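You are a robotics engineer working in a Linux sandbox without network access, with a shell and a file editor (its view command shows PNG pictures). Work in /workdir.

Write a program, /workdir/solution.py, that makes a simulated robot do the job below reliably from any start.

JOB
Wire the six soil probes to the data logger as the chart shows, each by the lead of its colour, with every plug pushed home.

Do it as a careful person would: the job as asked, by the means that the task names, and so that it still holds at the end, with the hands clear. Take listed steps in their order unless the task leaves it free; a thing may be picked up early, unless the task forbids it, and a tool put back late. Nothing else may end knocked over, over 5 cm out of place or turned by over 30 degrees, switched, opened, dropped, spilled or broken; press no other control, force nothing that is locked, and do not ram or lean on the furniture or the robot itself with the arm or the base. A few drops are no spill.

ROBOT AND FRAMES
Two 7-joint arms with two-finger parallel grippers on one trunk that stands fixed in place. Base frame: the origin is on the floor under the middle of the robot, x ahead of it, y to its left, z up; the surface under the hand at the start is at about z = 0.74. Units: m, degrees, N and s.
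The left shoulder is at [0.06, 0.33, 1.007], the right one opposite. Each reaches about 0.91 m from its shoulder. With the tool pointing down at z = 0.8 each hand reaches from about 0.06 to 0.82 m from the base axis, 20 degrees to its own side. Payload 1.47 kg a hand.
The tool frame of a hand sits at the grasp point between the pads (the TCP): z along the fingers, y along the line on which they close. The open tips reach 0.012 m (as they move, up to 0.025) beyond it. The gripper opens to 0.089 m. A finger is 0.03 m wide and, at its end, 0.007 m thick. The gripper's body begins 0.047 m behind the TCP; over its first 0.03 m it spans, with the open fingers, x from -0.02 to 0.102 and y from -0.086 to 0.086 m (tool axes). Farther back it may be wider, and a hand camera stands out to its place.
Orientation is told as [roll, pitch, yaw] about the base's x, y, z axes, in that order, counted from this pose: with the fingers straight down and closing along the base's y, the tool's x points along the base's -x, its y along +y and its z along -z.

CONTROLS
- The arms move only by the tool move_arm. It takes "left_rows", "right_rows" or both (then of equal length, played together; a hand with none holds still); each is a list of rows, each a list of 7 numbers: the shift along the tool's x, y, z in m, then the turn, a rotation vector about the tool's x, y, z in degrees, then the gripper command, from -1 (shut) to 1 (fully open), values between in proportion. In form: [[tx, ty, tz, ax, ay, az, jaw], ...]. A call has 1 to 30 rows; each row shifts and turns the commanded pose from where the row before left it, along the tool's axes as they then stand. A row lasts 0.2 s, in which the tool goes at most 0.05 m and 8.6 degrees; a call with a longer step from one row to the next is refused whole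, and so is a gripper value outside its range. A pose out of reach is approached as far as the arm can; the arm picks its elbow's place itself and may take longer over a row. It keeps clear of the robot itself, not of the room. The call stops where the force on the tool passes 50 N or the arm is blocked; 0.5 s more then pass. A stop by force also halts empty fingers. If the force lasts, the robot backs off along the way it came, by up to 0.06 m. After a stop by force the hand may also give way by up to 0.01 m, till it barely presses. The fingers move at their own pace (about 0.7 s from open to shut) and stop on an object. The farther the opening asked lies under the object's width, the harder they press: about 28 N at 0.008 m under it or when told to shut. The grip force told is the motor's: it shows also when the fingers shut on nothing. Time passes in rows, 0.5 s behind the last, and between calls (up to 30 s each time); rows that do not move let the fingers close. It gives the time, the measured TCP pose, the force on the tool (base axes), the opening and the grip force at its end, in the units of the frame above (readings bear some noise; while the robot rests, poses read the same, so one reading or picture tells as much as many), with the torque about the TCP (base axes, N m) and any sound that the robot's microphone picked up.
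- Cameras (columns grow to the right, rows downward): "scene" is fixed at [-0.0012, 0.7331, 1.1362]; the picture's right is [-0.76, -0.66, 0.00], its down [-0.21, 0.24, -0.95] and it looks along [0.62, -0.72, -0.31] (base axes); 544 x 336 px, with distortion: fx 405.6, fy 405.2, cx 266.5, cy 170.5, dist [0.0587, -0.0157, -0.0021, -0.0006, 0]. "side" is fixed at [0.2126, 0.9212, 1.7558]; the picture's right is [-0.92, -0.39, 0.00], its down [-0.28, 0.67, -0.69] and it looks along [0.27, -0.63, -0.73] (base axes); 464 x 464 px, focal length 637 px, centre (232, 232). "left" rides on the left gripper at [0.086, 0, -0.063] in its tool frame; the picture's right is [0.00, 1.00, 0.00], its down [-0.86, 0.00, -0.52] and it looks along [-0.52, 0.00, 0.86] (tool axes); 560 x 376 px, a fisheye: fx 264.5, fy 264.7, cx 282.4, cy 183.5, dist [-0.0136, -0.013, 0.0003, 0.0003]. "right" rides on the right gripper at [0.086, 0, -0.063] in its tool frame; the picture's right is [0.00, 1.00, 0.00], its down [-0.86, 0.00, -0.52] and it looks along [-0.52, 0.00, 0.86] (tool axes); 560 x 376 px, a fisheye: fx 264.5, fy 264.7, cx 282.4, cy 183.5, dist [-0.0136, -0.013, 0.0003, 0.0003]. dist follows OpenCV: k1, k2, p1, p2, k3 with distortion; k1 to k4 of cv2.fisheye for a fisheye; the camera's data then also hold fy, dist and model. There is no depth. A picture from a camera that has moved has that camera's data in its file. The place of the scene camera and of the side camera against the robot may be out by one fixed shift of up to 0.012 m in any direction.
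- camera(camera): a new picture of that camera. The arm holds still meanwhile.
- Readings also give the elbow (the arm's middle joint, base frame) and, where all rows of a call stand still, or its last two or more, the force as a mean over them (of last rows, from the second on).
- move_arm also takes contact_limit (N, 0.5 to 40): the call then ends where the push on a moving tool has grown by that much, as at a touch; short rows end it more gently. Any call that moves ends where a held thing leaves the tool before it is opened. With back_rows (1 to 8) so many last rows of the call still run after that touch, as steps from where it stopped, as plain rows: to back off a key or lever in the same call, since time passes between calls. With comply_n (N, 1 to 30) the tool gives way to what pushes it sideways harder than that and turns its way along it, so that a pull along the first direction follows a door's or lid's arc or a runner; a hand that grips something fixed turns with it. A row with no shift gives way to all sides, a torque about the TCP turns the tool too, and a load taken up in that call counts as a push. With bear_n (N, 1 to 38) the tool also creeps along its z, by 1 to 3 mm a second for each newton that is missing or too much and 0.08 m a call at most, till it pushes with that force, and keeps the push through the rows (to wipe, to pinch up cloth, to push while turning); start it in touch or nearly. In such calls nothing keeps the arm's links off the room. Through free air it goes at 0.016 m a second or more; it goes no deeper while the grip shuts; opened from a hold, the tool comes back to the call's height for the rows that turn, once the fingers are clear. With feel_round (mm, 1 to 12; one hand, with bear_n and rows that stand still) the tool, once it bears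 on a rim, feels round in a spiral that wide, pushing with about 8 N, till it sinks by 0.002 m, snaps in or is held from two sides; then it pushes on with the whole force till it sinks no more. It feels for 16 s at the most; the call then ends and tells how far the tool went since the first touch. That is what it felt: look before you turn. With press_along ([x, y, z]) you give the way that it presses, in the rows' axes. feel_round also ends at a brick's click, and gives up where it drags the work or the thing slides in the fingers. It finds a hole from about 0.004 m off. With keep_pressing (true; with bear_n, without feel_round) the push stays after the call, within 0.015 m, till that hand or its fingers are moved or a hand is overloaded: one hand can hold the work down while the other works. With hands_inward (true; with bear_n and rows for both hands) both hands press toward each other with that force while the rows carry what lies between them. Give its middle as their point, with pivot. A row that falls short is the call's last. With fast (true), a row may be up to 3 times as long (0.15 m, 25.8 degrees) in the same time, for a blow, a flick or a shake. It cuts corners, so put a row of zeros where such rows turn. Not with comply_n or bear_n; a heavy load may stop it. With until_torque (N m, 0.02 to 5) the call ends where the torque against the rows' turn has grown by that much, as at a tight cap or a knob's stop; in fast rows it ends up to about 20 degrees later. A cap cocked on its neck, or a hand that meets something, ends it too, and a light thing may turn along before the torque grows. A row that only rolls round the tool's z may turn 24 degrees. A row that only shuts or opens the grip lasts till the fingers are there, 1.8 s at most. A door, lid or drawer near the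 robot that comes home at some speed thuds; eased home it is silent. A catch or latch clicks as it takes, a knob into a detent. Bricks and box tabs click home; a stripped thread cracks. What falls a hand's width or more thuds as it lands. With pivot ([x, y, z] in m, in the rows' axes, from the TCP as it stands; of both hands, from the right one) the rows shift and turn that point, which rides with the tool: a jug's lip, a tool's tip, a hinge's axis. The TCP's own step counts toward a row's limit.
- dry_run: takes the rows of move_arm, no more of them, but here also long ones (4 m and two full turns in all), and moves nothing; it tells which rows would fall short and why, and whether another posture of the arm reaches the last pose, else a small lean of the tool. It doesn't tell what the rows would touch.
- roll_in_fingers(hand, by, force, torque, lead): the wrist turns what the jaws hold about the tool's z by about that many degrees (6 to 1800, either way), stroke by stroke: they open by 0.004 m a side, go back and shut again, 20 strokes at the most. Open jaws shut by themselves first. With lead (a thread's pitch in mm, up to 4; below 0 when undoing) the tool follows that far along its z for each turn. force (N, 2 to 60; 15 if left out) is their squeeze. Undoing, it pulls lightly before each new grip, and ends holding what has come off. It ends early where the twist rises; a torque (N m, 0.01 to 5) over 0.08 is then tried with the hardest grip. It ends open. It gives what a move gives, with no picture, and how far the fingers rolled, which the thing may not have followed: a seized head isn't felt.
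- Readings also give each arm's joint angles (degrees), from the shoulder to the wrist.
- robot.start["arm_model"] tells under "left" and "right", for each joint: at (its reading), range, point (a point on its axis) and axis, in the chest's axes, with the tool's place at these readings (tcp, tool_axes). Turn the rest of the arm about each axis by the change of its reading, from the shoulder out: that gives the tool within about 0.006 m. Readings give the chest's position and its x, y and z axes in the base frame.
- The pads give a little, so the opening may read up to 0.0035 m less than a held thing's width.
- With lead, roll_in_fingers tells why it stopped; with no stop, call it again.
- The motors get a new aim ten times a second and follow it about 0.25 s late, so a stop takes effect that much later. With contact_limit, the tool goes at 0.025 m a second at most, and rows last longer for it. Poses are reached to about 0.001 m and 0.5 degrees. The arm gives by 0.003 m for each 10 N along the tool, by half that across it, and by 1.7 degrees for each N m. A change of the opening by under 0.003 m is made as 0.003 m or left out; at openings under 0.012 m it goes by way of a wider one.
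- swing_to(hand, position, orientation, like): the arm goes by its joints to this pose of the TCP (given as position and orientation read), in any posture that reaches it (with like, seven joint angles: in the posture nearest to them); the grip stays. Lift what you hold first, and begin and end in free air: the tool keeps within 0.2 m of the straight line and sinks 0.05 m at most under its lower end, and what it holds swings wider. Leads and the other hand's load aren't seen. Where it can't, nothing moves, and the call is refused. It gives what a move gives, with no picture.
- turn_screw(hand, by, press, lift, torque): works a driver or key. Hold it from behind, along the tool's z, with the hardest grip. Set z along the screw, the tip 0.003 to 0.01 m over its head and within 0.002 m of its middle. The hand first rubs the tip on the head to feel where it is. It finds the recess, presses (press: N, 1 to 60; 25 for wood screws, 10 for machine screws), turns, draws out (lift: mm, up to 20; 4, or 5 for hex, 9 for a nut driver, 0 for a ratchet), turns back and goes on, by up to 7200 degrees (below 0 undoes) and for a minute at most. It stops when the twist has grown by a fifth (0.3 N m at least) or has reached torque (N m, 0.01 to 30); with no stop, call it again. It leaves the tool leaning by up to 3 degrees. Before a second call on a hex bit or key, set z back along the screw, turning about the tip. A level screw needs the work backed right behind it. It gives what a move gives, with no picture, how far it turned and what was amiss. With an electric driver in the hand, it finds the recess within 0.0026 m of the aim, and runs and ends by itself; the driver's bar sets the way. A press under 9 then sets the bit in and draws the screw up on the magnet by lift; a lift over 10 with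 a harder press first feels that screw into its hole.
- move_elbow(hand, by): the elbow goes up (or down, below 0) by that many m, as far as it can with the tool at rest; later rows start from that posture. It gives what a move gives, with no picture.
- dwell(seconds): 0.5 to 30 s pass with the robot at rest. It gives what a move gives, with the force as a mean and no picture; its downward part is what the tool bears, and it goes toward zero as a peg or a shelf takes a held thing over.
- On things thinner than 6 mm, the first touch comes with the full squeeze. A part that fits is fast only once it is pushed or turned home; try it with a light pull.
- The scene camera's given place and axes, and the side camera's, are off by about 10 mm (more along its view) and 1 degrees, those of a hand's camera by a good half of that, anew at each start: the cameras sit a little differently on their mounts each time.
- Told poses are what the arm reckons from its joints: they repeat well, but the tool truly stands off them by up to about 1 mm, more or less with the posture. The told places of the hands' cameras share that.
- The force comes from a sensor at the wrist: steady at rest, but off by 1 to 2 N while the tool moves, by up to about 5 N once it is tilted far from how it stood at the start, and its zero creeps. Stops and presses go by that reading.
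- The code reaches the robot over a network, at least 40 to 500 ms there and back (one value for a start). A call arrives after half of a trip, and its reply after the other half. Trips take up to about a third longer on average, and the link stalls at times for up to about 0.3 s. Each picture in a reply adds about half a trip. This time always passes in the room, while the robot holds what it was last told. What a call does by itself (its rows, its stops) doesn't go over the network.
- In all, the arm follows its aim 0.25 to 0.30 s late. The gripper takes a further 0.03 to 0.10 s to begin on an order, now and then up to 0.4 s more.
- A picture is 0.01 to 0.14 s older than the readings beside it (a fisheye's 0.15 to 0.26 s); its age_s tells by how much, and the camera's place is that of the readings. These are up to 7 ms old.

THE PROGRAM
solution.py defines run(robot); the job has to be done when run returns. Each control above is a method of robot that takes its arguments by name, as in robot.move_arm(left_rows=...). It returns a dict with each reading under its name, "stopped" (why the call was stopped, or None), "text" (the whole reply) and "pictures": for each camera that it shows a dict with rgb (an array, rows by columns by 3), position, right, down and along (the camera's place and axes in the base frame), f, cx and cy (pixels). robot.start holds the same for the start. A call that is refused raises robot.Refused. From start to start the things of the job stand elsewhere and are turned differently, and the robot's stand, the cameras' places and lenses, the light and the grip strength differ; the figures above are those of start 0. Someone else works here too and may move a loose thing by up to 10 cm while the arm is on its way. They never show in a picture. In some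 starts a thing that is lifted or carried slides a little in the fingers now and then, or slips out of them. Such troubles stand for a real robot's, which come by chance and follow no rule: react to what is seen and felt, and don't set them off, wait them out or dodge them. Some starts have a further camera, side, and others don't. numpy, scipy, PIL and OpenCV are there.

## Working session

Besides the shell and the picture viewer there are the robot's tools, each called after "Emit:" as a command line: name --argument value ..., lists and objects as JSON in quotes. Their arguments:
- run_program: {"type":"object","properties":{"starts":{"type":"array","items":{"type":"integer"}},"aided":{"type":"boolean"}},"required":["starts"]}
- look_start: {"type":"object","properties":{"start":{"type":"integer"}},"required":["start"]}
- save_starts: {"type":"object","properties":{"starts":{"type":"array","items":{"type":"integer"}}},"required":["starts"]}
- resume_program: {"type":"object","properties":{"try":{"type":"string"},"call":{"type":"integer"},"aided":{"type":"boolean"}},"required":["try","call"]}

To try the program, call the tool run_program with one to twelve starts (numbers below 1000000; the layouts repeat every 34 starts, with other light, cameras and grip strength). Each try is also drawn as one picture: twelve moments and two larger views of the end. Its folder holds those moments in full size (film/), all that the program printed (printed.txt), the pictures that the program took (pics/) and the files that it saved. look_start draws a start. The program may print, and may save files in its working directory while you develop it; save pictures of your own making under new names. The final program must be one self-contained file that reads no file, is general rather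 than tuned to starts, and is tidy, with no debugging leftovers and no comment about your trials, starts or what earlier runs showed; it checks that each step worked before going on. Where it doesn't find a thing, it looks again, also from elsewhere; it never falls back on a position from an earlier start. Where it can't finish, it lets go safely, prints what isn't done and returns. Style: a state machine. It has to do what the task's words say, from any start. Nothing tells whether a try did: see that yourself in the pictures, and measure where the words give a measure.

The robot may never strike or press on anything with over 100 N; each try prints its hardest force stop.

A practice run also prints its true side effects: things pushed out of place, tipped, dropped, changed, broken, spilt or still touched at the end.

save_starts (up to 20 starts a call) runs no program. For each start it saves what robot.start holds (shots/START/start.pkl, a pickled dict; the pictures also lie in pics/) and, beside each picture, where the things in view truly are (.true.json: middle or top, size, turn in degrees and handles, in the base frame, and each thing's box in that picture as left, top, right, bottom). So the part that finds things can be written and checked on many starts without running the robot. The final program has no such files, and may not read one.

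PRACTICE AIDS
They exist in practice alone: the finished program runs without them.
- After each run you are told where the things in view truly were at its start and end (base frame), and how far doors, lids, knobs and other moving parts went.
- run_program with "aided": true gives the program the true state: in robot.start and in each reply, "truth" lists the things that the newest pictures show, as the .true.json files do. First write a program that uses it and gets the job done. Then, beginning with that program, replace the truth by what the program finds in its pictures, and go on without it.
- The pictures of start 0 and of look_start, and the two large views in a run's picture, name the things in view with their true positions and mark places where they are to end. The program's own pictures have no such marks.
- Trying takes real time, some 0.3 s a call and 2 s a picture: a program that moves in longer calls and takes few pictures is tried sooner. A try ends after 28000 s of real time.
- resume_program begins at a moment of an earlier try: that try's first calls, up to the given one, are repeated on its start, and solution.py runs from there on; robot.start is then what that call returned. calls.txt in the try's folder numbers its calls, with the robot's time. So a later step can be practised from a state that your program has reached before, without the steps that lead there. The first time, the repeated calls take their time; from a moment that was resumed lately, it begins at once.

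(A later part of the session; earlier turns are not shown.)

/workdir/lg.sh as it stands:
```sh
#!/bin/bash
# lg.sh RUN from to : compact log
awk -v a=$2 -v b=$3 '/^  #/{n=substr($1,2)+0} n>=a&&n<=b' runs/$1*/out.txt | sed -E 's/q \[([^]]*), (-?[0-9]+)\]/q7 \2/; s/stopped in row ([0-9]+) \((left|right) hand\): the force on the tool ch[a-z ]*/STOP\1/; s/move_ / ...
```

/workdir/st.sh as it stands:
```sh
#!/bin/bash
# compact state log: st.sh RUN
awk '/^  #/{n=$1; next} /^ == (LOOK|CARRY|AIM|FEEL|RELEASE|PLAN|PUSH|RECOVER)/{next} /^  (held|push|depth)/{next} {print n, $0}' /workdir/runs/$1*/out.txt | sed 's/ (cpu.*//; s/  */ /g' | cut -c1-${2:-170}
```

```bash
cd /workdir && cat src/p3_plugs.py src/dev_wrap.py dev.py show.py pw.py; ls runs | tail -8
```

```text
# ---------------------------------------------------------------- the plugs

BARREL_RADIUS = 0.0065
BARREL_HALF = 0.014
BOOT_LENGTH = 0.010
PIN_LENGTH = 0.014
PLUG_PROFILE = np.array([  # along the plug, and its radius there
    [-0.02, 0.0045], [-0.01, 0.007], [-0.003, 0.007], [0.003, 0.007], [0.01, 0.007], [0.02, 0.003], [0.026, 0.003]])
MAP_STEP = 0.0015
HUES = {  # log(red / green) and log(blue / green), counted from the grey of the table
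    "red": (0.86, -0.07), "yellow": (0.10, -0.82), "green": (-0.57, -0.46),
    "blue": (-0.45, 0.57), "purple": (0.45, 0.75), "white": (0.0, 0.0),
}


@dataclass
class Plug:
    """The middle of a plug's barrel and the way that its pin points."""
    colour: str
    middle: np.ndarray
    yaw: float
    rise: float = 0.0
    score: float = 0.0
    crowding: float = 0.0  # the share of the fingers' places beside it that other leads take up

    @property
    def axis(self):
        return heading(self.yaw, self.rise)

    @property
    def tip(self):
        return self.middle + self.axis * (BARREL_HALF + PIN_LENGTH)

    def distance(self, points):
        """How far the points are from the plug's boot, barrel and pin."""
        spine = self.middle + np.outer(PLUG_PROFILE[:, 0], self.axis)
        return (norm(points[..., None, :] - spine) - PLUG_PROFILE[:, 1]).min(-1)

    def moved(self, change):
        """Shifted forward, to the left and up, then turned by a yaw and a rise."""
        shift = np.column_stack([heading(self.yaw), heading(self.yaw + np.pi / 2), UP]) @ change[:3]
        return replace(self, middle=self.middle + shift, yaw=wrap(self.yaw + change[3]), rise=self.rise + change[4])

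    def seen_from(self, place, frame):
        """The plug in the frame that has this origin and these axes."""
        x, y, z = self.axis @ frame
        return replace(self, middle=(self.middle - place) @ frame, yaw=np.arctan2(y, x), rise=np.arcsin(z))

    def outline(self, eye, rays, blur):
        """How far each ray meets the plug's colour (barrel and cable), and how far its black boot."""
        slope = rays @ self.axis
        steep = np.sqrt(1 - slope ** 2)
        offset = self.middle - eye
        nearest = (slope * (rays @ offset) - offset @ self.axis) / steep ** 2
        miss = np.abs(np.cross(rays, self.axis) @ offset) / steep

        def meets(start, end, radius):
            inside = np.sqrt(np.maximum(radius ** 2 - miss ** 2, 0)) * np.abs(slope)
            return (expit((radius - miss) / blur) * expit(((nearest - start) * steep + inside) / blur)
                    * expit(((end - nearest) * steep + inside) / blur))

        back = -BARREL_HALF - BOOT_LENGTH
        barrel = meets(-BARREL_HALF, BARREL_HALF, BARREL_RADIUS)
        boot = meets(back, -BARREL_HALF, np.interp(nearest, [back, -BARREL_HALF], [0.003, 0.0045]))
        cable = meets(back - 0.02, back, 0.002)
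        from_behind = slope > 0
        boot = boot * (1 - np.where(from_behind, cable, barrel))
        return np.maximum(barrel, cable) * (1 - boot), boot


def disc(diameter, step):
    size = 2 * round(diameter / step / 2) + 1
    return cv2.getStructuringElement(cv2.MORPH_ELLIPSE, (size, size))


def ramp(values, low, high):
    return np.clip((values - low) / (high - low), 0, 1).astype(np.float32)


def table_grid(boxes):
    """Points over the table in front of the boxes, as high as the axis of a lying plug."""
    middle = boxes[LOGGER].middle - (SOCKET_HEIGHT - BARREL_RADIUS) * UP
    return grid(middle, heading(0), heading(np.pi / 2), np.arange(-0.33, 0.06, MAP_STEP), np.arange(-0.54, 0.54, MAP_STEP))


def open_table(view, points, boxes):
    """Which points the view shows steeply enough, and with no box in the way."""
    back = view.place - points
    visible = view.shows(points) & (unit(back)[..., 2] > 0.55)
    for box in boxes:
        for height in np.arange(0, 0.14, 0.025):
            visible &= box.distance(points + back * height / back[..., 2:]) > 0.004
    return visible


def colour_maps(view, points, step):
    """For a level grid of points: how far each shows each lead's colour, and the black of a boot."""
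    log = (np.log(view.sample(points) + 6) - view.grey).astype(np.float32)
    red, blue = log[..., 0] - log[..., 1], log[..., 2] - log[..., 1]
    maps = {}
    for colour, (hue_red, hue_blue) in HUES.items():
        strength = hue_red ** 2 + hue_blue ** 2
        if strength:
            along, aside = red * hue_red + blue * hue_blue, red * hue_blue - blue * hue_red
            maps[colour] = ramp((along - np.abs(aside)) / strength, 0.1, 0.7)
    light = cv2.GaussianBlur(log.mean(2), (0, 0), 0.0005 / step)
    around = cv2.medianBlur((50 * np.clip(light + 3, 0, 5)).astype(np.uint8), len(disc(0.04, step))) / 50 - 3
    maps["white"] = (ramp(cv2.morphologyEx(light, cv2.MORPH_TOPHAT, disc(0.021, step)), 0.06, 0.25)
                     * ramp(light - around, 0.02, 0.14) * ramp(np.hypot(red, blue), 0.4, 0.25))
    dark = cv2.morphologyEx(log.max(2), cv2.MORPH_BLACKHAT, disc(0.017, step))
    maps["black"] = ramp(dark, 0.3, 1.1) * ramp(np.hypot(red, blue), 0.9, 0.4)
    return maps


def distinct(plugs):
    """The best seen of the plugs that stand for the same thing, the best first."""
    kept = []
    for plug in sorted(plugs, key=lambda plug: -plug.score):
        if all(norm(plug.middle - other.middle) > 0.0125 for other in kept):
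            kept.append(plug)
    return kept


def find_plugs(maps, points, step, colour):
    """The plugs of a colour in the maps of a grid whose columns follow x and whose rows follow y."""
    own, others = maps[colour], sum(maps[name] for name in HUES if name != colour)
    rows, columns = np.nonzero(cv2.GaussianBlur(own, (0, 0), 0.003 / step) > 0.6)
    yaws = np.arange(0, 2 * np.pi, 10 * DEG)

    def share(image, along, aside):
        """For each place and yaw: a map's mean at these millimetres along and beside the plug."""
        offsets = np.add.outer(along, 1j * np.array(aside)).ravel() * np.exp(1j * yaws)[:, None] / (1000 * step)
        spots = np.round((columns + 1j * rows)[:, None, None] + offsets)
        return image[np.clip(spots.imag.astype(int), 0, points.shape[0] - 1),
                     np.clip(spots.real.astype(int), 0, points.shape[1] - 1)].mean(-1)

    barrel = share(own, np.linspace(-12, 12, 7), [-4, 0, 4])
    spill = (share(own, np.linspace(-12, 12, 5), [-11, 11]) + share(own, [-21, 21], [-5, 5])) / 2
    boot = 0.4 + 0.5 * ramp(share(maps["black"], [-22, -20, -18], [-1.5, 1.5]), 0.1, 0.7)
    scores = barrel * (1 - spill) * (boot + 0.1 * share(own, [-29, -33], [0]))
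    crowding = share(others, np.linspace(-22, 10, 5), [-16, -12, -8, 8, 12, 16])
    return distinct([Plug(colour, points[rows[i], columns[i]], wrap(yaws[k]), 0.0, scores[i, k], crowding[i, k])
                     for i, k in enumerate(scores.argmax(1)) if scores[i, k] > 0.5])


def fit_plug(views, plug, leeway):
    """Fits the plug's outline to the views. `leeway` is how far off it may be, as in Plug.moved.

    The score of the result is the share of the expected colour and black that the views show.
    """
    step, patches = 0.0006, []
    for view in views:
        points = grid(plug.middle, plug.axis, heading(plug.yaw + np.pi / 2),
                      np.arange(-0.05, 0.04, step), np.arange(-0.025, 0.025, step))
        maps, window = colour_maps(view, points, step), np.s_[21:-9, 20:-20]
        blur = 0.6 * norm(plug.middle - view.place) / view.focal[0]
        patches.append((view.place, unit(points[window] - view.place), blur,
                        np.array([maps[plug.colour][window], maps["black"][window]])))

    def compare(change):
        return [(np.array(plug.moved(change).outline(*sight)), seen) for *sight, seen in patches]

    def residuals(change):
        return np.r_[np.concatenate([(drawn - seen).ravel() for drawn, seen in compare(change)]), 2 * change / leeway]

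    change = least_squares(residuals, np.zeros(5), x_scale=[0.001] * 3 + [0.05] * 2, ftol=1e-4, max_nfev=25).x
    shares = [(drawn * seen).sum((1, 2)) / (drawn ** 2).sum((1, 2)) for drawn, seen in compare(change)]
    return replace(plug.moved(change), score=float(np.min(np.array(shares) @ [0.7, 0.3])))




# DEV ONLY
import pickle as _pickle, time as _time, contextlib as _ctx, traceback as _tb, sys as _sys
class _Logged:
    def __init__(s, robot):
        s._r = robot; s.start = robot.start; s.Refused = robot.Refused; s.log = []; s._keep('start', {}, robot.start)
    def _keep(s, name, k, r):
        c = dict(r); c['pictures'] = {h: {a: (cv2.imencode('.png', np.ascontiguousarray(b))[1] if a == 'rgb' else b) for a, b in p.items()} for h, p in (r.get('pictures') or {}).items() if h in HANDS}
        s.log.append((name, k, c))
    def __getattr__(s, name):
        f = getattr(s._r, name)
        def call(**k):
            try: r = f(**k)
            except s._r.Refused as e:
                s.log.append((name, k, str(e))); print(f'  #{len(s.log)-1} {name} REFUSED {e}'); raise
            s._keep(name, k, r); n = len(s.log) - 1
            h = k.get('hand') or ('left' if 'left_rows' in k else 'right')
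            if name == 'camera': print(f'  #{n} camera {k["camera"]}')
            elif name == 'dry_run': print(f'  #{n} dry', r['text'][:300].replace('\n', ' | '))
            else:
                extra = [l[:60] for l in r['text'].split('\n') if not l.startswith(('left_', 'right_', 'chest', 'time_s')) and 'joints allow' not in l]
                print(f'  #{n} {name[:5]} {h[0]} {len(k.get(h+"_rows", []))}', r[h+'_position'], r[h+'_orientation'], 'q', np.round(r[h+'_joint angles']).astype(int).tolist(), 'F', r[h+'_contact_force'], 'gap', r[h+'_finger_gap'], 't', r['time_s'], '>> ' + ' | '.join(extra) if extra else '')
            return r
        return call
import os as _os, zlib as _zlib, io as _io
class _P(_pickle.Pickler):
    def persistent_id(s, o):
        if isinstance(o, _Logged): return 'robot'
        if isinstance(o, dict) and 'left_position' in o: return 'readings'
        if isinstance(o, np.ndarray) and o.dtype == float and o.ndim == 3 and o.shape[1] > 200: return ('points', o[0, 0].copy(), o.shape)
        if isinstance(o, State): return ('state', o.name)
        if isinstance(o, type) and o.__module__ == Job.__module__: return ('class', o.__name__)
class _U(_pickle.Unpickler):
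    def persistent_load(s, p):
        if p == 'robot': return s.robot
        if p == 'readings': return s.readings
        if p[0] == 'state': return State[p[1]]
        if p[0] == 'class': return globals()[p[1]]
        return grid(p[1], heading(0), heading(np.pi / 2), np.arange(p[2][1]) * MAP_STEP, np.arange(p[2][0]) * MAP_STEP)
def _snap(job, state):
    _os.makedirs('snap', exist_ok=True); b = _io.BytesIO(); _P(b).dump((job, state, list((k, v) for k, v in job.arm.readings.items() if k != 'pictures')))
    open(f'snap/{len(job.arm.robot.log) - 1}.pkl', 'wb').write(_zlib.compress(b.getvalue(), 1))
def _unsnap(robot, run, call):
    u = _U(_io.BytesIO(_zlib.decompress(open(f'/workdir/runs/{run}/snap/{call}.pkl', 'rb').read()))); u.robot = robot; u.readings = {}
    job, state, items = u.load(); u.readings.update(items); return job, state
_step = Job.step
def _logged_step(s, state):
    r = s.route; t = _time.process_time(); np.set_printoptions(precision=4, suppress=True, linewidth=200)
    d = ''
    if state.name in ('LOOK', 'GRIP') and r:
        p = r.plug; d = f"{p.colour} {p.middle} yaw {p.yaw/DEG:.0f} sc {p.score:.2f} cr {p.crowding:.2f} > {r.socket.box}.{r.socket.number} {r.arm.hand} sw {r.posture.swivel/DEG:.0f} grip {r.grip} roll {r.roll/DEG:.0f}" + ('' if r.spot is None else f" spot {r.spot.middle} {r.spot.yaw/DEG:.0f}")
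    if state.name == 'PLAN': d = ' '.join(f'[{b.middle[0]:.4f} {b.middle[1]:.4f} {b.middle[2]:.4f} {b.yaw/DEG:.1f}]' for b in s.bench.boxes)
    print(' ==', state.name, d, f'(cpu {t:.0f})')
    _snap(s, state)
    return _step(s, state)
Job.step = _logged_step
_run = run
if 'RESUME' in globals():
    def _run(robot):
        job, state = _unsnap(robot, *RESUME[:2]); robot.log += [robot.log[0]] * RESUME[1]; n = 0
        while state is not State.END and n < RESUME[2]: state = job.step(state); n += 1
def run(robot):
    r = _Logged(robot); t = _time.time()
    with open('out.txt', 'w', buffering=1) as f, _ctx.redirect_stdout(f):
        try: _run(r)
        except Exception: _tb.print_exc(file=f)
    _pickle.dump(r.log, open('log.pkl', 'wb'))
    L = [l for l in open('out.txt') if not l.startswith(' ')]
    print(''.join(l for l in L if not l.startswith('Not done'))[-400:], sum(l.startswith('Not done') for l in L), 'not done', len(r.log), 'calls', round(_time.time() - t), 's')
import pickle, numpy as np, cv2, json, glob, time
from sol import *
np.set_printoptions(precision=4,suppress=True,linewidth=200)
def find(run): return run if run.startswith('runs/') else sorted(glob.glob(f'/workdir/runs/{run}'))[-1]
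def log(run):
    L=pickle.load(open(find(run)+'/log.pkl','rb'))
    for n,k,r in L:
        if isinstance(r,dict):
            for p in r['pictures'].values(): p['rgb']=cv2.imdecode(p['rgb'],1)
    return L
def views(run):
    out=[]; last=None
    for i,(n,k,r) in enumerate(log(run)):
        if n=='camera' and k['camera'] in HANDS:
            h=k['camera']; v=View(r['pictures'][h],h,np.zeros(6)); v.n=i; v.last=last; out.append(v)
        elif isinstance(r,dict) and 'left_position' in r: last=r
    return out
def save(ims,cols,f='v/a.png',scale=1):
    ims=[np.clip(i,0,255).astype(np.uint8) for i in ims]; ims=[np.dstack([i]*3) if i.ndim==2 else i for i in ims]
    h=max(i.shape[0] for i in ims); w=max(i.shape[1] for i in ims); M=np.zeros((-(-len(ims)//cols)*(h+2),cols*(w+2),3),np.uint8)
    for k,i in enumerate(ims):
        r,c=divmod(k,cols); M[r*(h+2):r*(h+2)+i.shape[0],c*(w+2):c*(w+2)+i.shape[1]]=i
    cv2.imwrite('/workdir/'+f,cv2.resize(M[:,:,::-1],None,fx=scale,fy=scale,interpolation=cv2.INTER_CUBIC if scale>=1 else cv2.INTER_AREA))
def label(im,t):
    im=np.ascontiguousarray(np.clip(im,0,255).astype(np.uint8)); im=np.dstack([im]*3) if im.ndim==2 else im
    cv2.putText(im,str(t),(2,11),0,0.4,(0,255,255),1); return im
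import sys
from dev import *
run=sys.argv[1]; ns=[int(a) for a in sys.argv[2].split(',')]; crop=eval(sys.argv[3]) if len(sys.argv)>3 else None; sc=float(sys.argv[4]) if len(sys.argv)>4 else 1
V={v.n:v for v in views(run)}
ims=[V[n].rgb if not crop else V[n].rgb[crop[1]:crop[3],crop[0]:crop[2]] for n in ns]
ims=[label(cv2.resize(i[::-1,::-1],None,fx=sc,fy=sc,interpolation=cv2.INTER_CUBIC),n) for i,n in zip(ims,ns)]
save(ims,max(1,min(len(ims),1200//ims[0].shape[1])))
import sys,re
from dev import *
run=sys.argv[1]; a,b=int(sys.argv[2]),int(sys.argv[3]); L=log(run); F0=None
for i in range(a,b+1):
    n,k,r=L[i]
    if n!='move_arm': continue
    h='left' if 'left_rows' in k else 'right'
    P=np.array(r[h+'_position']);F=np.array(r[h+'_contact_force']);M=np.array(r[h+'_wrist_torque'])
    if F0 is None: P0,F0,M0=P,F,M
    f=F-F0; m=M-M0+np.cross([-0.030,0,0.018],f)
    print(i,np.round((P-P0)*1000,1),r[h+'_orientation'],np.round(f,1),np.round(m,2),r[h+'_finger_gap'],np.round(r[h+'_joint angles']).astype(int),' '.join(l[:70] for l in r['text'].split('\n') if not l.startswith(('left_', 'right_', 'chest', 'time_s'))))
051_start29
052_start29
053_start29
054_start29
055_start0
055_start25
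055_start29
055_start36
```

```bash
cd /workdir && ./st.sh 055_start36 150 | head -70
```

```text
 == SURVEY 
#40 == GRIP purple [ 0.5665 -0.0558 0.7462] yaw 85 sc 0.96 cr 0.04 > 2.2 right sw -25 grip (0, -20, 9) roll 0 spot [0.5272 0.0186 0.7463] 85
#49 == PUT_DOWN 
#56 == GRIP purple [0.5276 0.0192 0.7461] yaw 87 sc 0.97 cr 0.00 > 2.2 right sw -60 grip (7, 0, 9) roll 0
#82 == GRIP white [ 0.4825 -0.1369 0.7461] yaw 83 sc 0.95 cr 0.00 > 2.1 right sw -60 grip (7, 0, 9) roll 0
#93 AIM: the sockets of a planter are not in sight
#93 == PUT_DOWN 
#99 == GRIP white [ 0.578 -0.1962 0.7462] yaw 12 sc 0.98 cr 0.00 > 2.1 right sw -60 grip (7, 0, 9) roll 0
#110 AIM: the sockets of a planter are not in sight
#110 == PUT_DOWN 
#116 == GRIP white [ 0.576 -0.2445 0.7461] yaw -0 sc 0.97 cr 0.00 > 2.1 right sw -60 grip (7, 0, 9) roll 0
#127 AIM: the sockets of a planter are not in sight
#127 == PUT_DOWN 
#133 == GRIP white [ 0.5759 -0.1944 0.7461] yaw 10 sc 0.97 cr 0.00 > 2.1 right sw -60 grip (7, 0, 9) roll 0
#144 AIM: the sockets of a planter are not in sight
#144 == PUT_DOWN 
#150 == GRIP white [ 0.5746 -0.2448 0.7462] yaw -1 sc 0.95 cr 0.00 > 2.1 right sw -60 grip (7, 0, 9) roll 0
#161 AIM: the sockets of a planter are not in sight
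#161 == PUT_DOWN 
#167 == GRIP white [ 0.5756 -0.1964 0.7461] yaw 7 sc 0.96 cr 0.00 > 2.1 right sw -60 grip (7, 0, 9) roll 0
#178 AIM: the sockets of a planter are not in sight
#178 == PUT_DOWN 
#184 == GRIP white [ 0.5751 -0.2442 0.7462] yaw -1 sc 0.96 cr 0.00 > 2.1 right sw -60 grip (7, 0, 9) roll 0
#195 AIM: the sockets of a planter are not in sight
#195 == PUT_DOWN 
#201 == GRIP white [ 0.5757 -0.1964 0.7461] yaw 4 sc 0.97 cr 0.00 > 2.1 right sw -60 grip (7, 0, 9) roll 0
#212 AIM: the sockets of a planter are not in sight
#212 == PUT_DOWN 
#218 == GRIP white [ 0.5747 -0.2443 0.7462] yaw -1 sc 0.95 cr 0.00 > 2.1 right sw -60 grip (7, 0, 9) roll 0
#229 AIM: the sockets of a planter are not in sight
#229 == PUT_DOWN 
#235 == GRIP white [ 0.5765 -0.1978 0.7461] yaw 5 sc 0.96 cr 0.00 > 2.1 right sw -60 grip (7, 0, 9) roll 0
#246 AIM: the sockets of a planter are not in sight
#246 == PUT_DOWN 
#253 == GRIP white [ 0.5756 -0.2445 0.7462] yaw -0 sc 0.98 cr 0.00 > 2.1 right sw -60 grip (7, 0, 9) roll 0
#264 AIM: the sockets of a planter are not in sight
#264 == PUT_DOWN 
#270 == GRIP white [ 0.576 -0.1961 0.7461] yaw 5 sc 0.98 cr 0.00 > 2.1 right sw -60 grip (7, 0, 9) roll 0
#281 AIM: the sockets of a planter are not in sight
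#281 == PUT_DOWN 
#287 == GRIP white [ 0.5742 -0.245 0.7462] yaw -0 sc 0.95 cr 0.00 > 2.1 right sw -60 grip (7, 0, 9) roll 0
#298 AIM: the sockets of a planter are not in sight
#298 == PUT_DOWN 
#304 == GRIP white [ 0.5761 -0.1973 0.7461] yaw 5 sc 0.96 cr 0.00 > 2.1 right sw -60 grip (7, 0, 9) roll 0
#315 AIM: the sockets of a planter are not in sight
#315 == PUT_DOWN 
#321 == GRIP white [ 0.5737 -0.2443 0.7462] yaw -1 sc 0.97 cr 0.00 > 2.1 right sw -60 grip (7, 0, 9) roll 0
#332 AIM: the sockets of a planter are not in sight
#332 == PUT_DOWN 
#338 == GRIP white [ 0.5762 -0.1969 0.7461] yaw 4 sc 0.97 cr 0.00 > 2.1 right sw -60 grip (7, 0, 9) roll 0
#349 AIM: the sockets of a planter are not in sight
#349 == PUT_DOWN 
#355 == GRIP white [ 0.5746 -0.2452 0.7462] yaw -1 sc 0.96 cr 0.00 > 2.1 right sw -60 grip (7, 0, 9) roll 0
#366 AIM: the sockets of a planter are not in sight
#366 == PUT_DOWN 
#372 == GRIP white [ 0.5764 -0.1968 0.7461] yaw 4 sc 0.96 cr 0.00 > 2.1 right sw -60 grip (7, 0, 9) roll 0
#383 AIM: the sockets of a planter are not in sight
#383 == PUT_DOWN 
#389 == GRIP white [ 0.5744 -0.2444 0.7462] yaw -0 sc 0.98 cr 0.00 > 2.1 right sw -60 grip (7, 0, 9) roll 0
#400 AIM: the sockets of a planter are not in sight
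#400 == PUT_DOWN 
#406 == GRIP white [ 0.5762 -0.1972 0.7462] yaw 3 sc 0.97 cr 0.00 > 2.1 right sw -60 grip (7, 0, 9) roll 0
#417 AIM: the sockets of a planter are not in sight
#417 == FINISH 
#420 Not done: the red lead is not plugged into its planter.
#420 Not done: the yellow lead is not plugged into its planter.
#420 Not done: the green lead is not plugged into its planter.
#420 Not done: the blue lead is not plugged into its planter.
#420 Not done: the white lead is not plugged into its planter.
#420 Not done: the red lead is not plugged into its logger.
```

View /workdir/start0/pics/000_side.png

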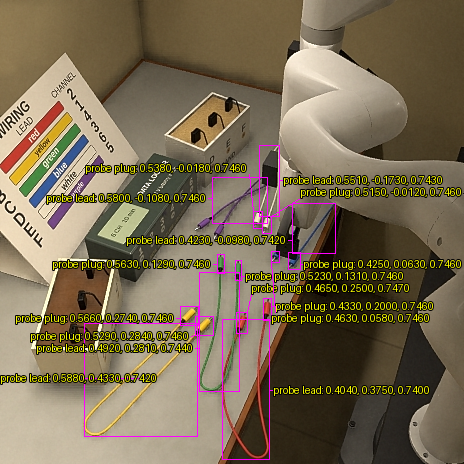

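```bash
cd /workdir && cp solution.py /tmp/keep.py && python show.py 055_start36 67,93 "(0,0,560,376)" 1 && ./lg.sh 055_start36 64 95 200
```

```text
  #64 r 1 [0.5267 0.0076 0.7682] [0.1 -7.1 87.5] q7 86 F [-0.6 -0.2 -0.3] gap 0.0129 t 148.3 
  #65 camera right
 == CARRY  (cpu 25)
  #66 r 18 [0.5778 -0.2833 0.8034] [0.1 -15.2 -0.6] q7 136 F [-0.2 -0.9 -0.5] gap 0.0129 t 166.1 
 == AIM  (cpu 26)
  #67 camera right
  held [  8.4804  -0.     -21.3702] -14.998769232454237 first [  8.1432   1.3732 -21.4701] -16.87575793728007 0.7994427211576833 now [ 12.7303   1.9717 -22.4023] -9.140383744774224 0.8514025919797419
 == FEEL  (cpu 26)
  #68 r 3 [0.6144 -0.2834 0.8038] [0.1 -15.2 -0.6] q7 138 F [0.0 -0.7 -0.4] gap 0.0129 t 169.6 
  #69 r 3 [0.6267 -0.2849 0.803] [-0.3 -15.1 -0.1] q7 139 F [-0.6 -0.8 -0.4] gap 0.0129 t 179.5 >> the right tool went since the first touch: [0.0053 -0.0003 | stopped in row 3 (right hand): it sank a
  depth 0.008509791978245352 0.0013327090878850392 -0.00030727901934324287
 == PUSH  (cpu 26)
  #70 r 8 [0.6282 -0.2851 0.8031] [0.0 -14.8 -0.1] q7 139 F [-9.0 0.2 4.1] gap 0.0129 t 181.9 
  push 10 [ 1.5 -0.2  0.1] [-9.   0.9  4.5]
  #71 r 8 [0.6307 -0.285 0.803] [-0.2 -14.8 0.0] q7 140 F [-5.5 -0.3 1.6] gap 0.0129 t 184.4 >> heard: snap
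  push 10 [ 4.  -0.1  0. ] [-5.5  0.4  2. ]
 == RELEASE  (cpu 26)
  #72 r 1 [0.6306 -0.2849 0.803] [-0.1 -14.8 -0.1] q7 140 F [0.0 -1.0 -0.6] gap 0.0216 t 186.1 
  #73 r 5 [0.6123 -0.2849 0.8424] [-0.1 -15.0 -0.1] q7 141 F [-0.1 -0.8 -0.1] gap 0.0216 t 187.9 
  #74 camera right
 == PLAN [0.6320 0.3242 0.7844 0.9] [0.6172 0.0546 0.7848 -4.0] [0.6612 -0.2141 0.7847 -0.3] (cpu 26)
 == LOOK purple [ 0.5287 -0.0534  0.7463] yaw 80 sc 0.92 cr 0.11 > 1.4 left sw 10 grip (7 0 9) roll 0 (cpu 29)
  #75 r 3 [0.6133 -0.2846 0.9303] [-0.2 -15.3 -0.2] q7 146 F [0.1 -0.5 -0.1] gap 0.0216 t 193.2 
  #76 r 8 [0.3305 -0.3342 0.9688] [-0.3 -0.4 44.1] q7 97 F [-1.0 -0.3 -0.1] gap 0.0216 t 195.6 
  #77 l 18 [0.5261 -0.0648 0.9294] [0.1 -7.3 80.0] q7 -55 F [0.1 0.1 -0.1] gap 0.0888 t 200.1 
  #78 l 1 [0.5261 -0.0647 0.9296] [0.1 -7.3 80.0] q7 -55 F [0.1 0.0 0.2] gap 0.0216 t 201.7 
  #79 camera left
 == PLAN [0.6320 0.3242 0.7844 0.9] [0.6172 0.0546 0.7848 -4.0] [0.6612 -0.2141 0.7847 -0.3] (cpu 30)
 == LOOK white [ 0.4837 -0.1359  0.7463] yaw 80 sc 0.95 cr 0.00 > 2.1 right sw -60 grip (7 0 9) roll 0 (cpu 33)
  #80 l 15 [0.3307 0.4657 0.9692] [-0.1 0.1 71.7] q7 -115 F [0.6 0.1 0.4] gap 0.0216 t 210.5 
  #81 r 10 [0.4824 -0.1468 0.9296] [-0.1 -7.0 79.9] q7 87 F [0.0 -0.1 -0.5] gap 0.0216 t 213.4 
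  #82 camera right
 == GRIP white [ 0.4825 -0.1369  0.7461] yaw 83 sc 0.95 cr 0.00 > 2.1 right sw -60 grip (7 0 9) roll 0 (cpu 34)
  #83 r 3 [0.4819 -0.1487 0.8649] [0.0 -7.0 83.1] q7 80 F [-0.1 0.0 -0.7] gap 0.0216 t 216.4 
  #84 r 4 [0.4815 -0.1488 0.8056] [-0.1 -7.0 83.1] q7 76 F [-0.2 -0.2 0.0] gap 0.0216 t 220.1 
  #85 camera right
  #86 r 1 [0.4818 -0.1487 0.7831] [-0.1 -7.0 83.1] q7 74 F [-0.3 0.1 -0.4] gap 0.0216 t 222.6 
  #87 r 6 [0.4817 -0.1477 0.7716] [-0.2 -7.0 83.1] q7 73 F [-0.1 -0.4 -0.4] gap 0.0216 t 224.6 
  #88 r 12 [0.4817 -0.1485 0.7671] [-0.1 -7.0 83.1] q7 72 F [-0.3 -0.3 0.2] gap 0.0216 t 227.4 >> STOP10
  #89 r 1 [0.4819 -0.1486 0.768] [-0.2 -7.0 83.1] q7 72 F [0.0 -0.4 -0.2] gap 0.0216 t 228.5 
  #90 r 1 [0.4817 -0.1487 0.7679] [-0.2 -7.0 82.6] q7 73 F [-0.2 -0.4 -0.2] gap 0.0129 t 229.8 
  #91 camera right
 == CARRY  (cpu 35)
  #92 r 18 [0.5808 -0.2131 0.8055] [-0.2 -6.8 -0.4] q7 152 F [-0.2 -0.3 -0.1] gap 0.0129 t 239.8 
 == AIM  (cpu 35)
  #93 camera right
AIM: the sockets of a planter are not in sight
 == RECOVER  (cpu 38)
 == PUT_DOWN  (cpu 38)
  #94 r 10 [0.5637 -0.1974 0.7803] [-0.2 -6.8 -0.4] q7 152 F [0.0 -0.2 -0.2] gap 0.0129 t 248.6 
  #95 r 14 [0.5642 -0.1976 0.7684] [-0.1 -6.8 -0.4] q7 151 F [-0.1 -0.3 0.3] gap 0.0129 t 252.4 >> STOP14
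```

View /workdir/v/a.png

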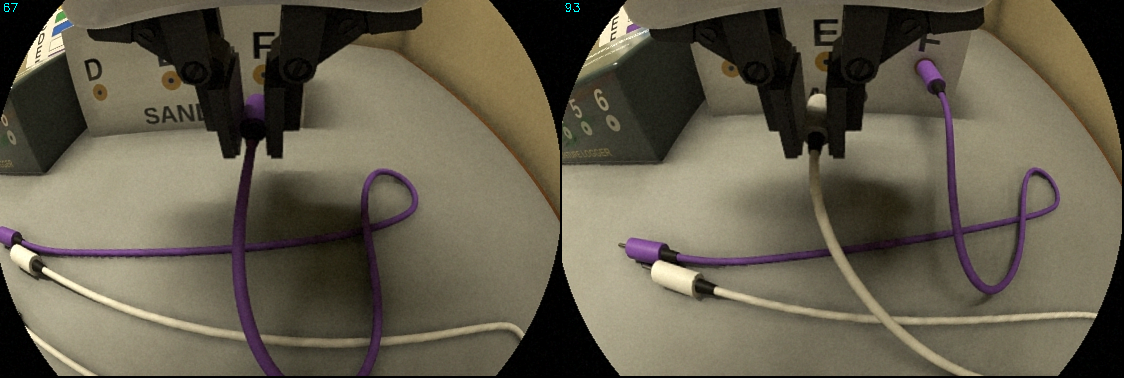

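```bash
cd /workdir && for s in 0 25 29; do echo "--- $s"; ./st.sh 055_start$s 140 | grep -v "PUT_DOWN $" | grep -v "Not done" | sed 's/== GRIP //' ; done | awk '!(/AIM/ && c++>8)' | head -150
```

```text
--- 0
 == SURVEY 
#40 purple [0.643 0.0394 0.7467] yaw 71 sc 0.93 cr 0.01 > 2.2 right sw -60 grip (7, -7, 9) roll 0
#65 yellow [0.5671 0.2751 0.7468] yaw -105 sc 0.97 cr 0.02 > 0.1 left sw -60 grip (7, 0, 9) roll 0
#88 purple [0.6019 0.037 0.7467] yaw 78 sc 0.93 cr 0.00 > 1.4 left sw 10 grip (7, 0, 9) roll 0
#111 yellow [0.5293 0.2804 0.7469] yaw -95 sc 0.98 cr 0.05 > 1.0 left sw -60 grip (7, 0, 9) roll 0
#134 white [ 0.5331 -0.005 0.7467] yaw 86 sc 1.01 cr 0.00 > 1.5 left sw -60 grip (0, 0, 9) roll 0 spot [0.5125 0.0622 0.7468] 86
#140 GRIP: the fingers don't get down beside the white plug
#145 white [ 0.5155 -0.0128 0.7468] yaw 98 sc 1.02 cr 0.00 > 1.5 left sw -60 grip (0, 0, 23) roll 0 spot [ 0.4885 -0.0578 0.7468] 98
#151 GRIP: the fingers don't get down beside the white plug
#155 red [0.4326 0.2017 0.7468] yaw -76 sc 0.98 cr 0.00 > 0.0 left sw -60 grip (7, 0, 9) roll 0
#179 green [0.5632 0.1299 0.7468] yaw -68 sc 0.99 cr 0.03 > 0.2 left sw -60 grip (7, 0, 9) roll -7
#190 AIM: the sockets of a planter are not in sight
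#197 green [0.5902 0.1933 0.7468] yaw -12 sc 0.97 cr 0.01 > 0.2 left sw 10 grip (12, 0, 9) roll 0
#221 green [0.5228 0.1268 0.7468] yaw -71 sc 0.98 cr 0.00 > 1.3 right sw -25 grip (12, 0, 9) roll 0
#243 PUSH: the green plug doesn't go home
#245 PUT_DOWN: the right arm was stopped on its way
#256 green [0.6571 0.0688 0.7468] yaw 1 sc 0.99 cr 0.05 > 1.3 left sw 10 grip (7, 0, 9) roll 0
#280 white [ 0.5339 -0.0049 0.7468] yaw 87 sc 1.02 cr 0.00 > 1.5 left sw -60 grip (0, 0, 9) roll 0 spot [0.5365 0.0622 0.7468] 87
#286 GRIP: the fingers don't get down beside the white plug
#291 blue [0.4619 0.0564 0.7467] yaw 82 sc 0.98 cr 0.01 > 1.2 left sw 10 grip (7, 0, 9) roll 0
#314 white [ 0.5333 -0.0054 0.7469] yaw 87 sc 1.04 cr 0.06 > 1.5 left sw 10 grip (0, 0, 9) roll 0 spot [0.5365 0.0622 0.7468] 87
#320 GRIP: the fingers don't get down beside the white plug
#324 blue [0.398 0.1106 0.7467] yaw 81 sc 0.93 cr 0.12 > 2.0 left sw 10 grip (12, 0, 9) roll 0
#346 PUSH: the blue plug doesn't go home
#357 blue [0.6105 0.0382 0.7467] yaw -26 sc 0.97 cr 0.00 > 2.0 right sw -25 grip (7, 0, 9) roll -7
#381 white [ 0.5157 -0.0121 0.7468] yaw 98 sc 1.01 cr 0.00 > 1.5 right sw -25 grip (0, 0, 9) roll 0 spot [ 0.4885 -0.0338 0.7468] 98
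#387 GRIP: the fingers don't get down beside the white plug
#393 red [0.4347 0.2247 0.7468] yaw -105 sc 0.81 cr 0.22 > 1.1 left sw -60 grip (7, 0, 9) roll 0
#399 GRIP: the fingers don't get down beside the red plug
#403 red [0.4354 0.2243 0.7468] yaw -104 sc 0.82 cr 0.27 > 1.1 left sw -60 grip (7, 0, 9) roll 0
#409 GRIP: the fingers don't get down beside the red plug
#413 white [ 0.5151 -0.0128 0.7468] yaw 98 sc 1.02 cr 0.00 > 1.5 left sw -60 grip (0, 0, 23) roll 0 spot [ 0.4885 -0.0578 0.7468] 98
#419 GRIP: the fingers don't get down beside the white plug
#424 white [ 0.5154 -0.0127 0.7468] yaw 98 sc 1.02 cr 0.00 > 1.5 left sw -60 grip (0, 0, 23) roll 0 spot [ 0.4885 -0.0578 0.7468] 98
#430 GRIP: the fingers don't get down beside the white plug
#434 red [0.4361 0.224 0.7468] yaw -103 sc 0.82 cr 0.19 > 1.1 left sw -60 grip (7, 0, 9) roll 0
#440 GRIP: the fingers don't get down beside the red plug
#444 white [ 0.5152 -0.0129 0.7468] yaw 98 sc 1.02 cr 0.00 > 1.5 left sw -60 grip (0, 0, 23) roll 0 spot [ 0.4885 -0.0578 0.7468] 98
#450 GRIP: the fingers don't get down beside the white plug
#454 white [ 0.5155 -0.013 0.7468] yaw 98 sc 1.02 cr 0.00 > 1.5 left sw -60 grip (0, 0, 23) roll 0 spot [ 0.4885 -0.0578 0.7468] 98
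#460 GRIP: the fingers don't get down beside the white plug
#464 red [0.436 0.2238 0.7468] yaw -103 sc 0.82 cr 0.24 > 1.1 left sw -60 grip (7, 0, 9) roll 0
#470 GRIP: the fingers don't get down beside the red plug
#474 red [0.4362 0.2239 0.7468] yaw -103 sc 0.82 cr 0.25 > 1.1 left sw -60 grip (7, 0, 9) roll 0
#480 GRIP: the fingers don't get down beside the red plug
#484 white [ 0.5152 -0.0127 0.7468] yaw 98 sc 1.02 cr 0.01 > 1.5 left sw -60 grip (0, 0, 23) roll 0 spot [ 0.4885 -0.0578 0.7468] 98
#490 GRIP: the fingers don't get down beside the white plug
#494 red [0.4363 0.2236 0.7468] yaw -103 sc 0.83 cr 0.21 > 1.1 left sw -60 grip (7, 0, 9) roll 0
#500 GRIP: the fingers don't get down beside the red plug
#500 == FINISH 
--- 25
 == SURVEY 
#40 white [0.6036 0.0019 0.7459] yaw 91 sc 0.98 cr 0.00 > 2.1 right sw -25 grip (0, -20, 9) roll 0 spot [0.5584 0.0668 0.7459] 91
#56 white [0.5569 0.0692 0.7458] yaw 90 sc 0.95 cr 0.00 > 2.1 right sw -60 grip (7, 0, 9) roll 0
#83 green [0.5988 0.1289 0.7459] yaw -90 sc 0.99 cr 0.05 > 0.2 right sw -60 grip (0, 20, 9) roll 0 spot [0.5584 0.0668 0.7459] -90
#102 green [0.5568 0.0653 0.7459] yaw -89 sc 0.99 cr 0.00 > 0.2 left sw -60 grip (7, 0, 9) roll 0
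#127 purple [ 0.5982 -0.0946 0.7458] yaw 75 sc 0.97 cr 0.03 > 2.2 left sw -60 grip (0, -16, 9) roll 0 spot [ 0.5104 -0.1012 0.7459] 
#144 purple [ 0.5106 -0.0939 0.7458] yaw 98 sc 0.95 cr 0.00 > 2.2 right sw -60 grip (7, 0, 9) roll 0
#168 yellow [0.4406 0.0273 0.7459] yaw -86 sc 0.98 cr 0.02 > 0.1 left sw -60 grip (7, 0, 9) roll 0
#190 blue [ 0.3894 -0.1337 0.7458] yaw 106 sc 0.97 cr 0.04 > 2.0 right sw -60 grip (7, 0, 9) roll 7
#213 green [0.5704 0.108 0.7459] yaw -68 sc 0.99 cr 0.00 > 1.3 right sw -60 grip (0, 0, 9) roll 0 spot [0.5344 0.0908 0.7459] -68
#228 green [0.5342 0.0911 0.7459] yaw -69 sc 0.99 cr 0.00 > 1.3 right sw -25 grip (7, 0, 9) roll -7
#249 yellow [0.4782 0.0365 0.7459] yaw -77 sc 0.96 cr 0.00 > 1.0 right sw -25 grip (12, 0, 9) roll 0
#264 PUSH: the yellow plug doesn't go home
#266 PUT_DOWN: the right arm was stopped on its way
#271 RECOVER: the right arm fell short of its goal
#273 RECOVER: the right arm fell short of its goal
#275 RECOVER: the right arm fell short of its goal
#277 RECOVER: the right arm fell short of its goal
#286 blue [ 0.4322 -0.1164 0.7458] yaw 121 sc 0.99 cr 0.00 > 1.2 left sw 10 grip (7, 0, 9) roll 0
#308 white [ 0.554 -0.0441 0.7459] yaw 91 sc 1.04 cr 0.00 > 1.5 left sw 10 grip (0, 0, -5) roll 0 spot [ 0.5104 -0.0532 0.7459] 91
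#323 white [ 0.5105 -0.054 0.7459] yaw 93 sc 1.01 cr 0.00 > 1.5 left sw 10 grip (7, 0, 9) roll 0
#344 purple [ 0.5611 -0.0954 0.7458] yaw 78 sc 0.94 cr 0.10 > 1.4 left sw 10 grip (7, 0, 9) roll 0
#368 red [0.4033 0.1706 0.7459] yaw -92 sc 1.00 cr 0.17 > 0.0 left sw -60 grip (7, 0, 9) roll 0
#379 AIM: the sockets of a planter are not in sight
#385 red [0.5112 0.2502 0.7459] yaw -7 sc 0.99 cr 0.07 > 0.0 left sw -60 grip (7, 0, 9) roll 0
#396 AIM: the sockets of a planter are not in sight
#402 red [0.5099 0.3295 0.7459] yaw 10 sc 1.00 cr 0.00 > 0.0 left sw -60 grip (7, 0, 9) roll 0
#413 AIM: the sockets of a planter are not in sight
#419 red [0.5114 0.2806 0.7459] yaw 5 sc 1.01 cr 0.00 > 0.0 left sw -60 grip (7, 0, 9) roll 0
#430 AIM: the sockets of a planter are not in sight
#436 red [0.5106 0.3296 0.7459] yaw 13 sc 1.00 cr 0.00 > 0.0 left sw -60 grip (7, 0, 9) roll 0
#447 AIM: the sockets of a planter are not in sight
#453 red [0.5111 0.2812 0.7459] yaw 6 sc 1.00 cr 0.00 > 0.0 left sw -60 grip (7, 0, 9) roll 0
#464 AIM: the sockets of a planter are not in sight
#470 red [0.5113 0.3305 0.7459] yaw 13 sc 1.00 cr 0.00 > 0.0 left sw -60 grip (7, 0, 9) roll 0
#481 AIM: the sockets of a planter are not in sight
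#487 red [0.5109 0.2813 0.7459] yaw 7 sc 0.99 cr 0.00 > 0.0 left sw -60 grip (7, 0, 9) roll 0
#498 AIM: the sockets of a planter are not in sight
#504 red [0.5108 0.3309 0.7459] yaw 13 sc 1.00 cr 0.00 > 0.0 left sw -60 grip (7, 0, 9) roll 0
#521 red [0.5115 0.2815 0.7459] yaw 7 sc 1.01 cr 0.00 > 0.0 left sw -60 grip (7, 0, 9) roll 0
#538 red [0.5111 0.3285 0.7459] yaw 12 sc 1.00 cr 0.00 > 0.0 left sw -60 grip (7, 0, 9) roll 0
#555 red [0.5108 0.2819 0.7459] yaw 6 sc 1.00 cr 0.00 > 0.0 left sw -60 grip (7, 0, 9) roll 0
#572 red [0.5094 0.3307 0.7459] yaw 13 sc 1.00 cr 0.00 > 0.0 left sw -60 grip (7, 0, 9) roll 0
#589 red [0.5118 0.2818 0.7459] yaw 6 sc 1.00 cr 0.00 > 0.0 left sw -60 grip (7, 0, 9) roll 0
#600 == FINISH 
--- 29
 == SURVEY 
#40 purple [0.547 0.0579 0.7461] yaw 87 sc 0.95 cr 0.14 > 2.2 right sw -25 grip (0, -25, 9) roll 0 spot [0.4879 0.1181 0.7462] 87
#48 GRIP: the fingers don't hold the purple plug alone
#57 yellow [0.4732 0.3161 0.7462] yaw -95 sc 0.98 cr 0.02 > 1.0 left sw -60 grip (7, 0, 9) roll 0
#80 white [0.4559 0.04 0.7462] yaw 93 sc 0.97 cr 0.00 > 2.1 left sw 10 grip (7, 0, 9) roll 0
#104 purple [0.5091 0.0593 0.7461] yaw 87 sc 0.96 cr 0.01 > 2.2 right sw -60 grip (12, 0, 9) roll 0
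#126 purple [0.55 0.0525 0.7461] yaw 81 sc 0.94 cr 0.22 > 1.4 right sw -60 grip (0, -25, 9) roll 0 spot [0.4879 0.0461 0.7462] 81
#134 GRIP: the fingers don't hold the purple plug alone
#135 PUT_DOWN: the right arm was stopped on its way
#142 green [0.4697 0.179 0.7462] yaw -68 sc 0.97 cr 0.00 > 0.2 left sw -60 grip (7, 0, 9) roll 0
#166 green [0.4332 0.1626 0.7462] yaw -62 sc 1.00 cr 0.00 > 1.3 right sw -25 grip (7, 0, 9) roll 0
#188 PUSH: the green plug doesn't go home
#190 PUT_DOWN: the right arm was stopped on its way
#198 purple [0.5532 0.0514 0.7461] yaw 79 sc 0.97 cr 0.24 > 1.4 right sw -25 grip (0, -25, 9) roll 0 spot [0.4879 0.0461 0.7462] 79
#206 GRIP: the fingers don't hold the purple plug alone
#216 red [0.3709 0.1732 0.7462] yaw -125 sc 0.98 cr 0.01 > 1.1 left sw -60 grip (7, 0, 9) roll 0
#232 PUSH: the red plug doesn't go home
#239 red [0.4919 0.181 0.7462] yaw -25 sc 0.97 cr 0.25 > 1.1 left sw -60 grip (7, 0, 9) roll 0
#257 PUSH: the red plug doesn't go home
#265 red [0.4641 0.2349 0.7462] yaw -4 sc 0.99 cr 0.01 > 1.1 left sw -60 grip (7, 0, 9) roll 0
#281 PUSH: the red plug doesn't go home
#288 red [0.513 0.2127 0.7462] yaw -23 sc 0.97 cr 0.05 > 1.1 left sw -60 grip (7, 0, 9) roll 0
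#305 PUSH: the red plug doesn't go home
#307 PUT_DOWN: the left arm was stopped on its way
#315 yellow [0.4925 0.2636 0.7463] yaw -59 sc 1.00 cr 0.15 > 0.1 left sw -60 grip (7, 0, 9) roll 0
#332 yellow [0.4924 0.3833 0.7463] yaw 23 sc 1.00 cr 0.09 > 0.1 left sw -60 grip (7, 0, 9) roll 0
#359 purple [0.5529 0.0483 0.7461] yaw 77 sc 0.93 cr 0.25 > 1.4 left sw -60 grip (0, -25, 9) roll 0 spot [0.4879 0.0461 0.7462] 77
#366 GRIP: the fingers don't get down beside the purple plug
#368 PLAN: no hand can get at a green plug
#369 PLAN: no hand can get at a green plug
#370 PLAN: no hand can get at a green plug
#371 PLAN: no hand can get at a green plug
#378 blue [0.3371 0.0634 0.7461] yaw 105 sc 0.98 cr 0.05 > 2.0 left sw 10 grip (7, 0, 9) roll 0
#400 blue [0.3749 0.0615 0.7461] yaw 102 sc 0.95 cr 0.00 > 1.2 left sw 10 grip (12, 0, 9) roll 0
#418 PUSH: the blue plug doesn't go home
#425 blue [0.3746 0.0601 0.7461] yaw 108 sc 0.97 cr 0.00 > 1.2 left sw 10 grip (7, 0, 9) roll 7
#444 PUSH: the blue plug doesn't go home
#446 PUT_DOWN: the left arm was stopped on its way
#446 == FINISH 
```

```bash
cd /workdir && python show.py 055_start0 134,137,393,396 "(130,60,430,300)" 2 && cp v/a.png v/b.png && python show.py 055_start29 40,43,126,129 "(130,60,430,300)" 2; ./lg.sh 055_start0 134 141 150;  ./lg.sh 055_start0 393 400 150; ./lg.sh 055_start29 40 49 150
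```

```text
  #134 camera left
 == GRIP white [ 0.5331 -0.005   0.7467] yaw 86 sc 1.01 cr 0.00 > 1.5 left sw -60 grip (0 0 9) roll 0 spot [0.5125 0.0622 0.7468] 86 (cpu 43)
  #135 l 4 [0.5324 -0.0143 0.8645] [0.0 -0.2 85.6] q7 -73 F [0.0 0.1 0.2] gap 0.0216 t 350.4 
  #136 l 4 [0.5323 -0.0138 0.8039] [0.0 -0.2 85.7] q7 -75 F [-0.5 0.0 0.3] gap 0.0216 t 354.0 
  #137 camera left
  #138 l 1 [0.5326 -0.0143 0.7827] [0.0 -0.2 85.1] q7 -76 F [-0.6 0.1 0.0] gap 0.0216 t 356.4 
  #139 l 6 [0.5332 -0.0139 0.7781] [-0.1 -0.1 85.2] q7 -77 F [-0.4 0.6 1.2] gap 0.0216 t 358.3 >> STOP6
  #140 l 1 [0.5323 -0.0148 0.7794] [-0.1 -0.1 85.2] q7 -76 F [-0.3 0.7 -0.1] gap 0.0216 t 359.3 
GRIP: the fingers don't get down beside the white plug
 == RECOVER  (cpu 43)
  #141 l 4 [0.5317 -0.0141 0.9291] [-0.1 -0.1 85.2] q7 -71 F [-0.5 0.5 -0.6] gap 0.0216 t 361.0 
  #393 camera left
 == GRIP red [0.4347 0.2247 0.7468] yaw -105 sc 0.81 cr 0.22 > 1.1 left sw -60 grip (7 0 9) roll 0 (cpu 103)
  #394 l 3 [0.4372 0.2366 0.8661] [-0.2 -7.1 -104.5] q7 44 F [-1.3 -0.5 0.2] gap 0.0216 t 1037.8 
  #395 l 4 [0.4377 0.2361 0.8067] [0.0 -7.0 -104.5] q7 40 F [-1.2 -0.4 0.5] gap 0.0216 t 1041.5 
  #396 camera left
  #397 l 1 [0.4379 0.2359 0.7846] [-0.1 -7.0 -105.1] q7 38 F [-1.3 -0.5 0.5] gap 0.0216 t 1043.9 
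  #398 l 7 [0.4383 0.2354 0.7775] [0.0 -7.0 -105.0] q7 37 F [-1.0 0.0 2.4] gap 0.0216 t 1046.2 >> STOP7
  #399 l 1 [0.4378 0.2349 0.7776] [-0.1 -7.0 -105.1] q7 37 F [-0.8 0.1 2.1] gap 0.0216 t 1047.3 
GRIP: the fingers don't get down beside the red plug
 == RECOVER  (cpu 103)
  #400 l 4 [0.4366 0.2353 0.9292] [0.0 -7.0 -105.0] q7 47 F [-1.0 -0.5 0.3] gap 0.0216 t 1049.1 
  #40 camera right
 == GRIP purple [0.547  0.0579 0.7461] yaw 87 sc 0.95 cr 0.14 > 2.2 right sw -25 grip (0 -25 9) roll 0 spot [0.4879 0.1181 0.7462] 87 (cpu 23)
  #41 r 3 [0.5361 0.0499 0.8693] [-25.0 -0.3 87.2] q7 120 F [-0.1 0.1 -0.5] gap 0.0216 t 93.2 
  #42 r 4 [0.536 0.049 0.8095] [-25.0 -0.3 87.2] q7 118 F [-0.4 0.0 -0.1] gap 0.0216 t 96.8 
  #43 camera right
  #44 r 1 [0.5362 0.0496 0.7871] [-25.1 0.0 85.7] q7 120 F [-0.1 -0.4 -0.5] gap 0.0216 t 98.8 
  #45 r 6 [0.5364 0.0505 0.775] [-25.0 -0.1 85.7] q7 119 F [-0.1 0.0 -0.4] gap 0.0216 t 100.7 
  #46 r 12 [0.536 0.0501 0.7695] [-25.0 0.0 85.7] q7 119 F [-0.3 0.1 0.1] gap 0.0216 t 103.7 >> STOP12
  #47 r 1 [0.536 0.0501 0.7695] [-25.0 0.0 85.7] q7 119 F [-0.5 -0.1 0.0] gap 0.0216 t 104.6 
  #48 r 1 [0.5361 0.0509 0.7732] [-25.1 0.0 85.7] q7 119 F [-0.6 -0.3 0.9] gap 0.0 t 106.4 >> stopped in row 1 (right hand): the held thing left the t
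GRIP: the fingers don't hold the purple plug alone
 == RECOVER  (cpu 23)
  #49 r 1 [0.5363 0.0508 0.7732] [-25.1 0.0 85.7] q7 119 F [-0.6 -0.3 0.0] gap 0.022 t 107.6 
```

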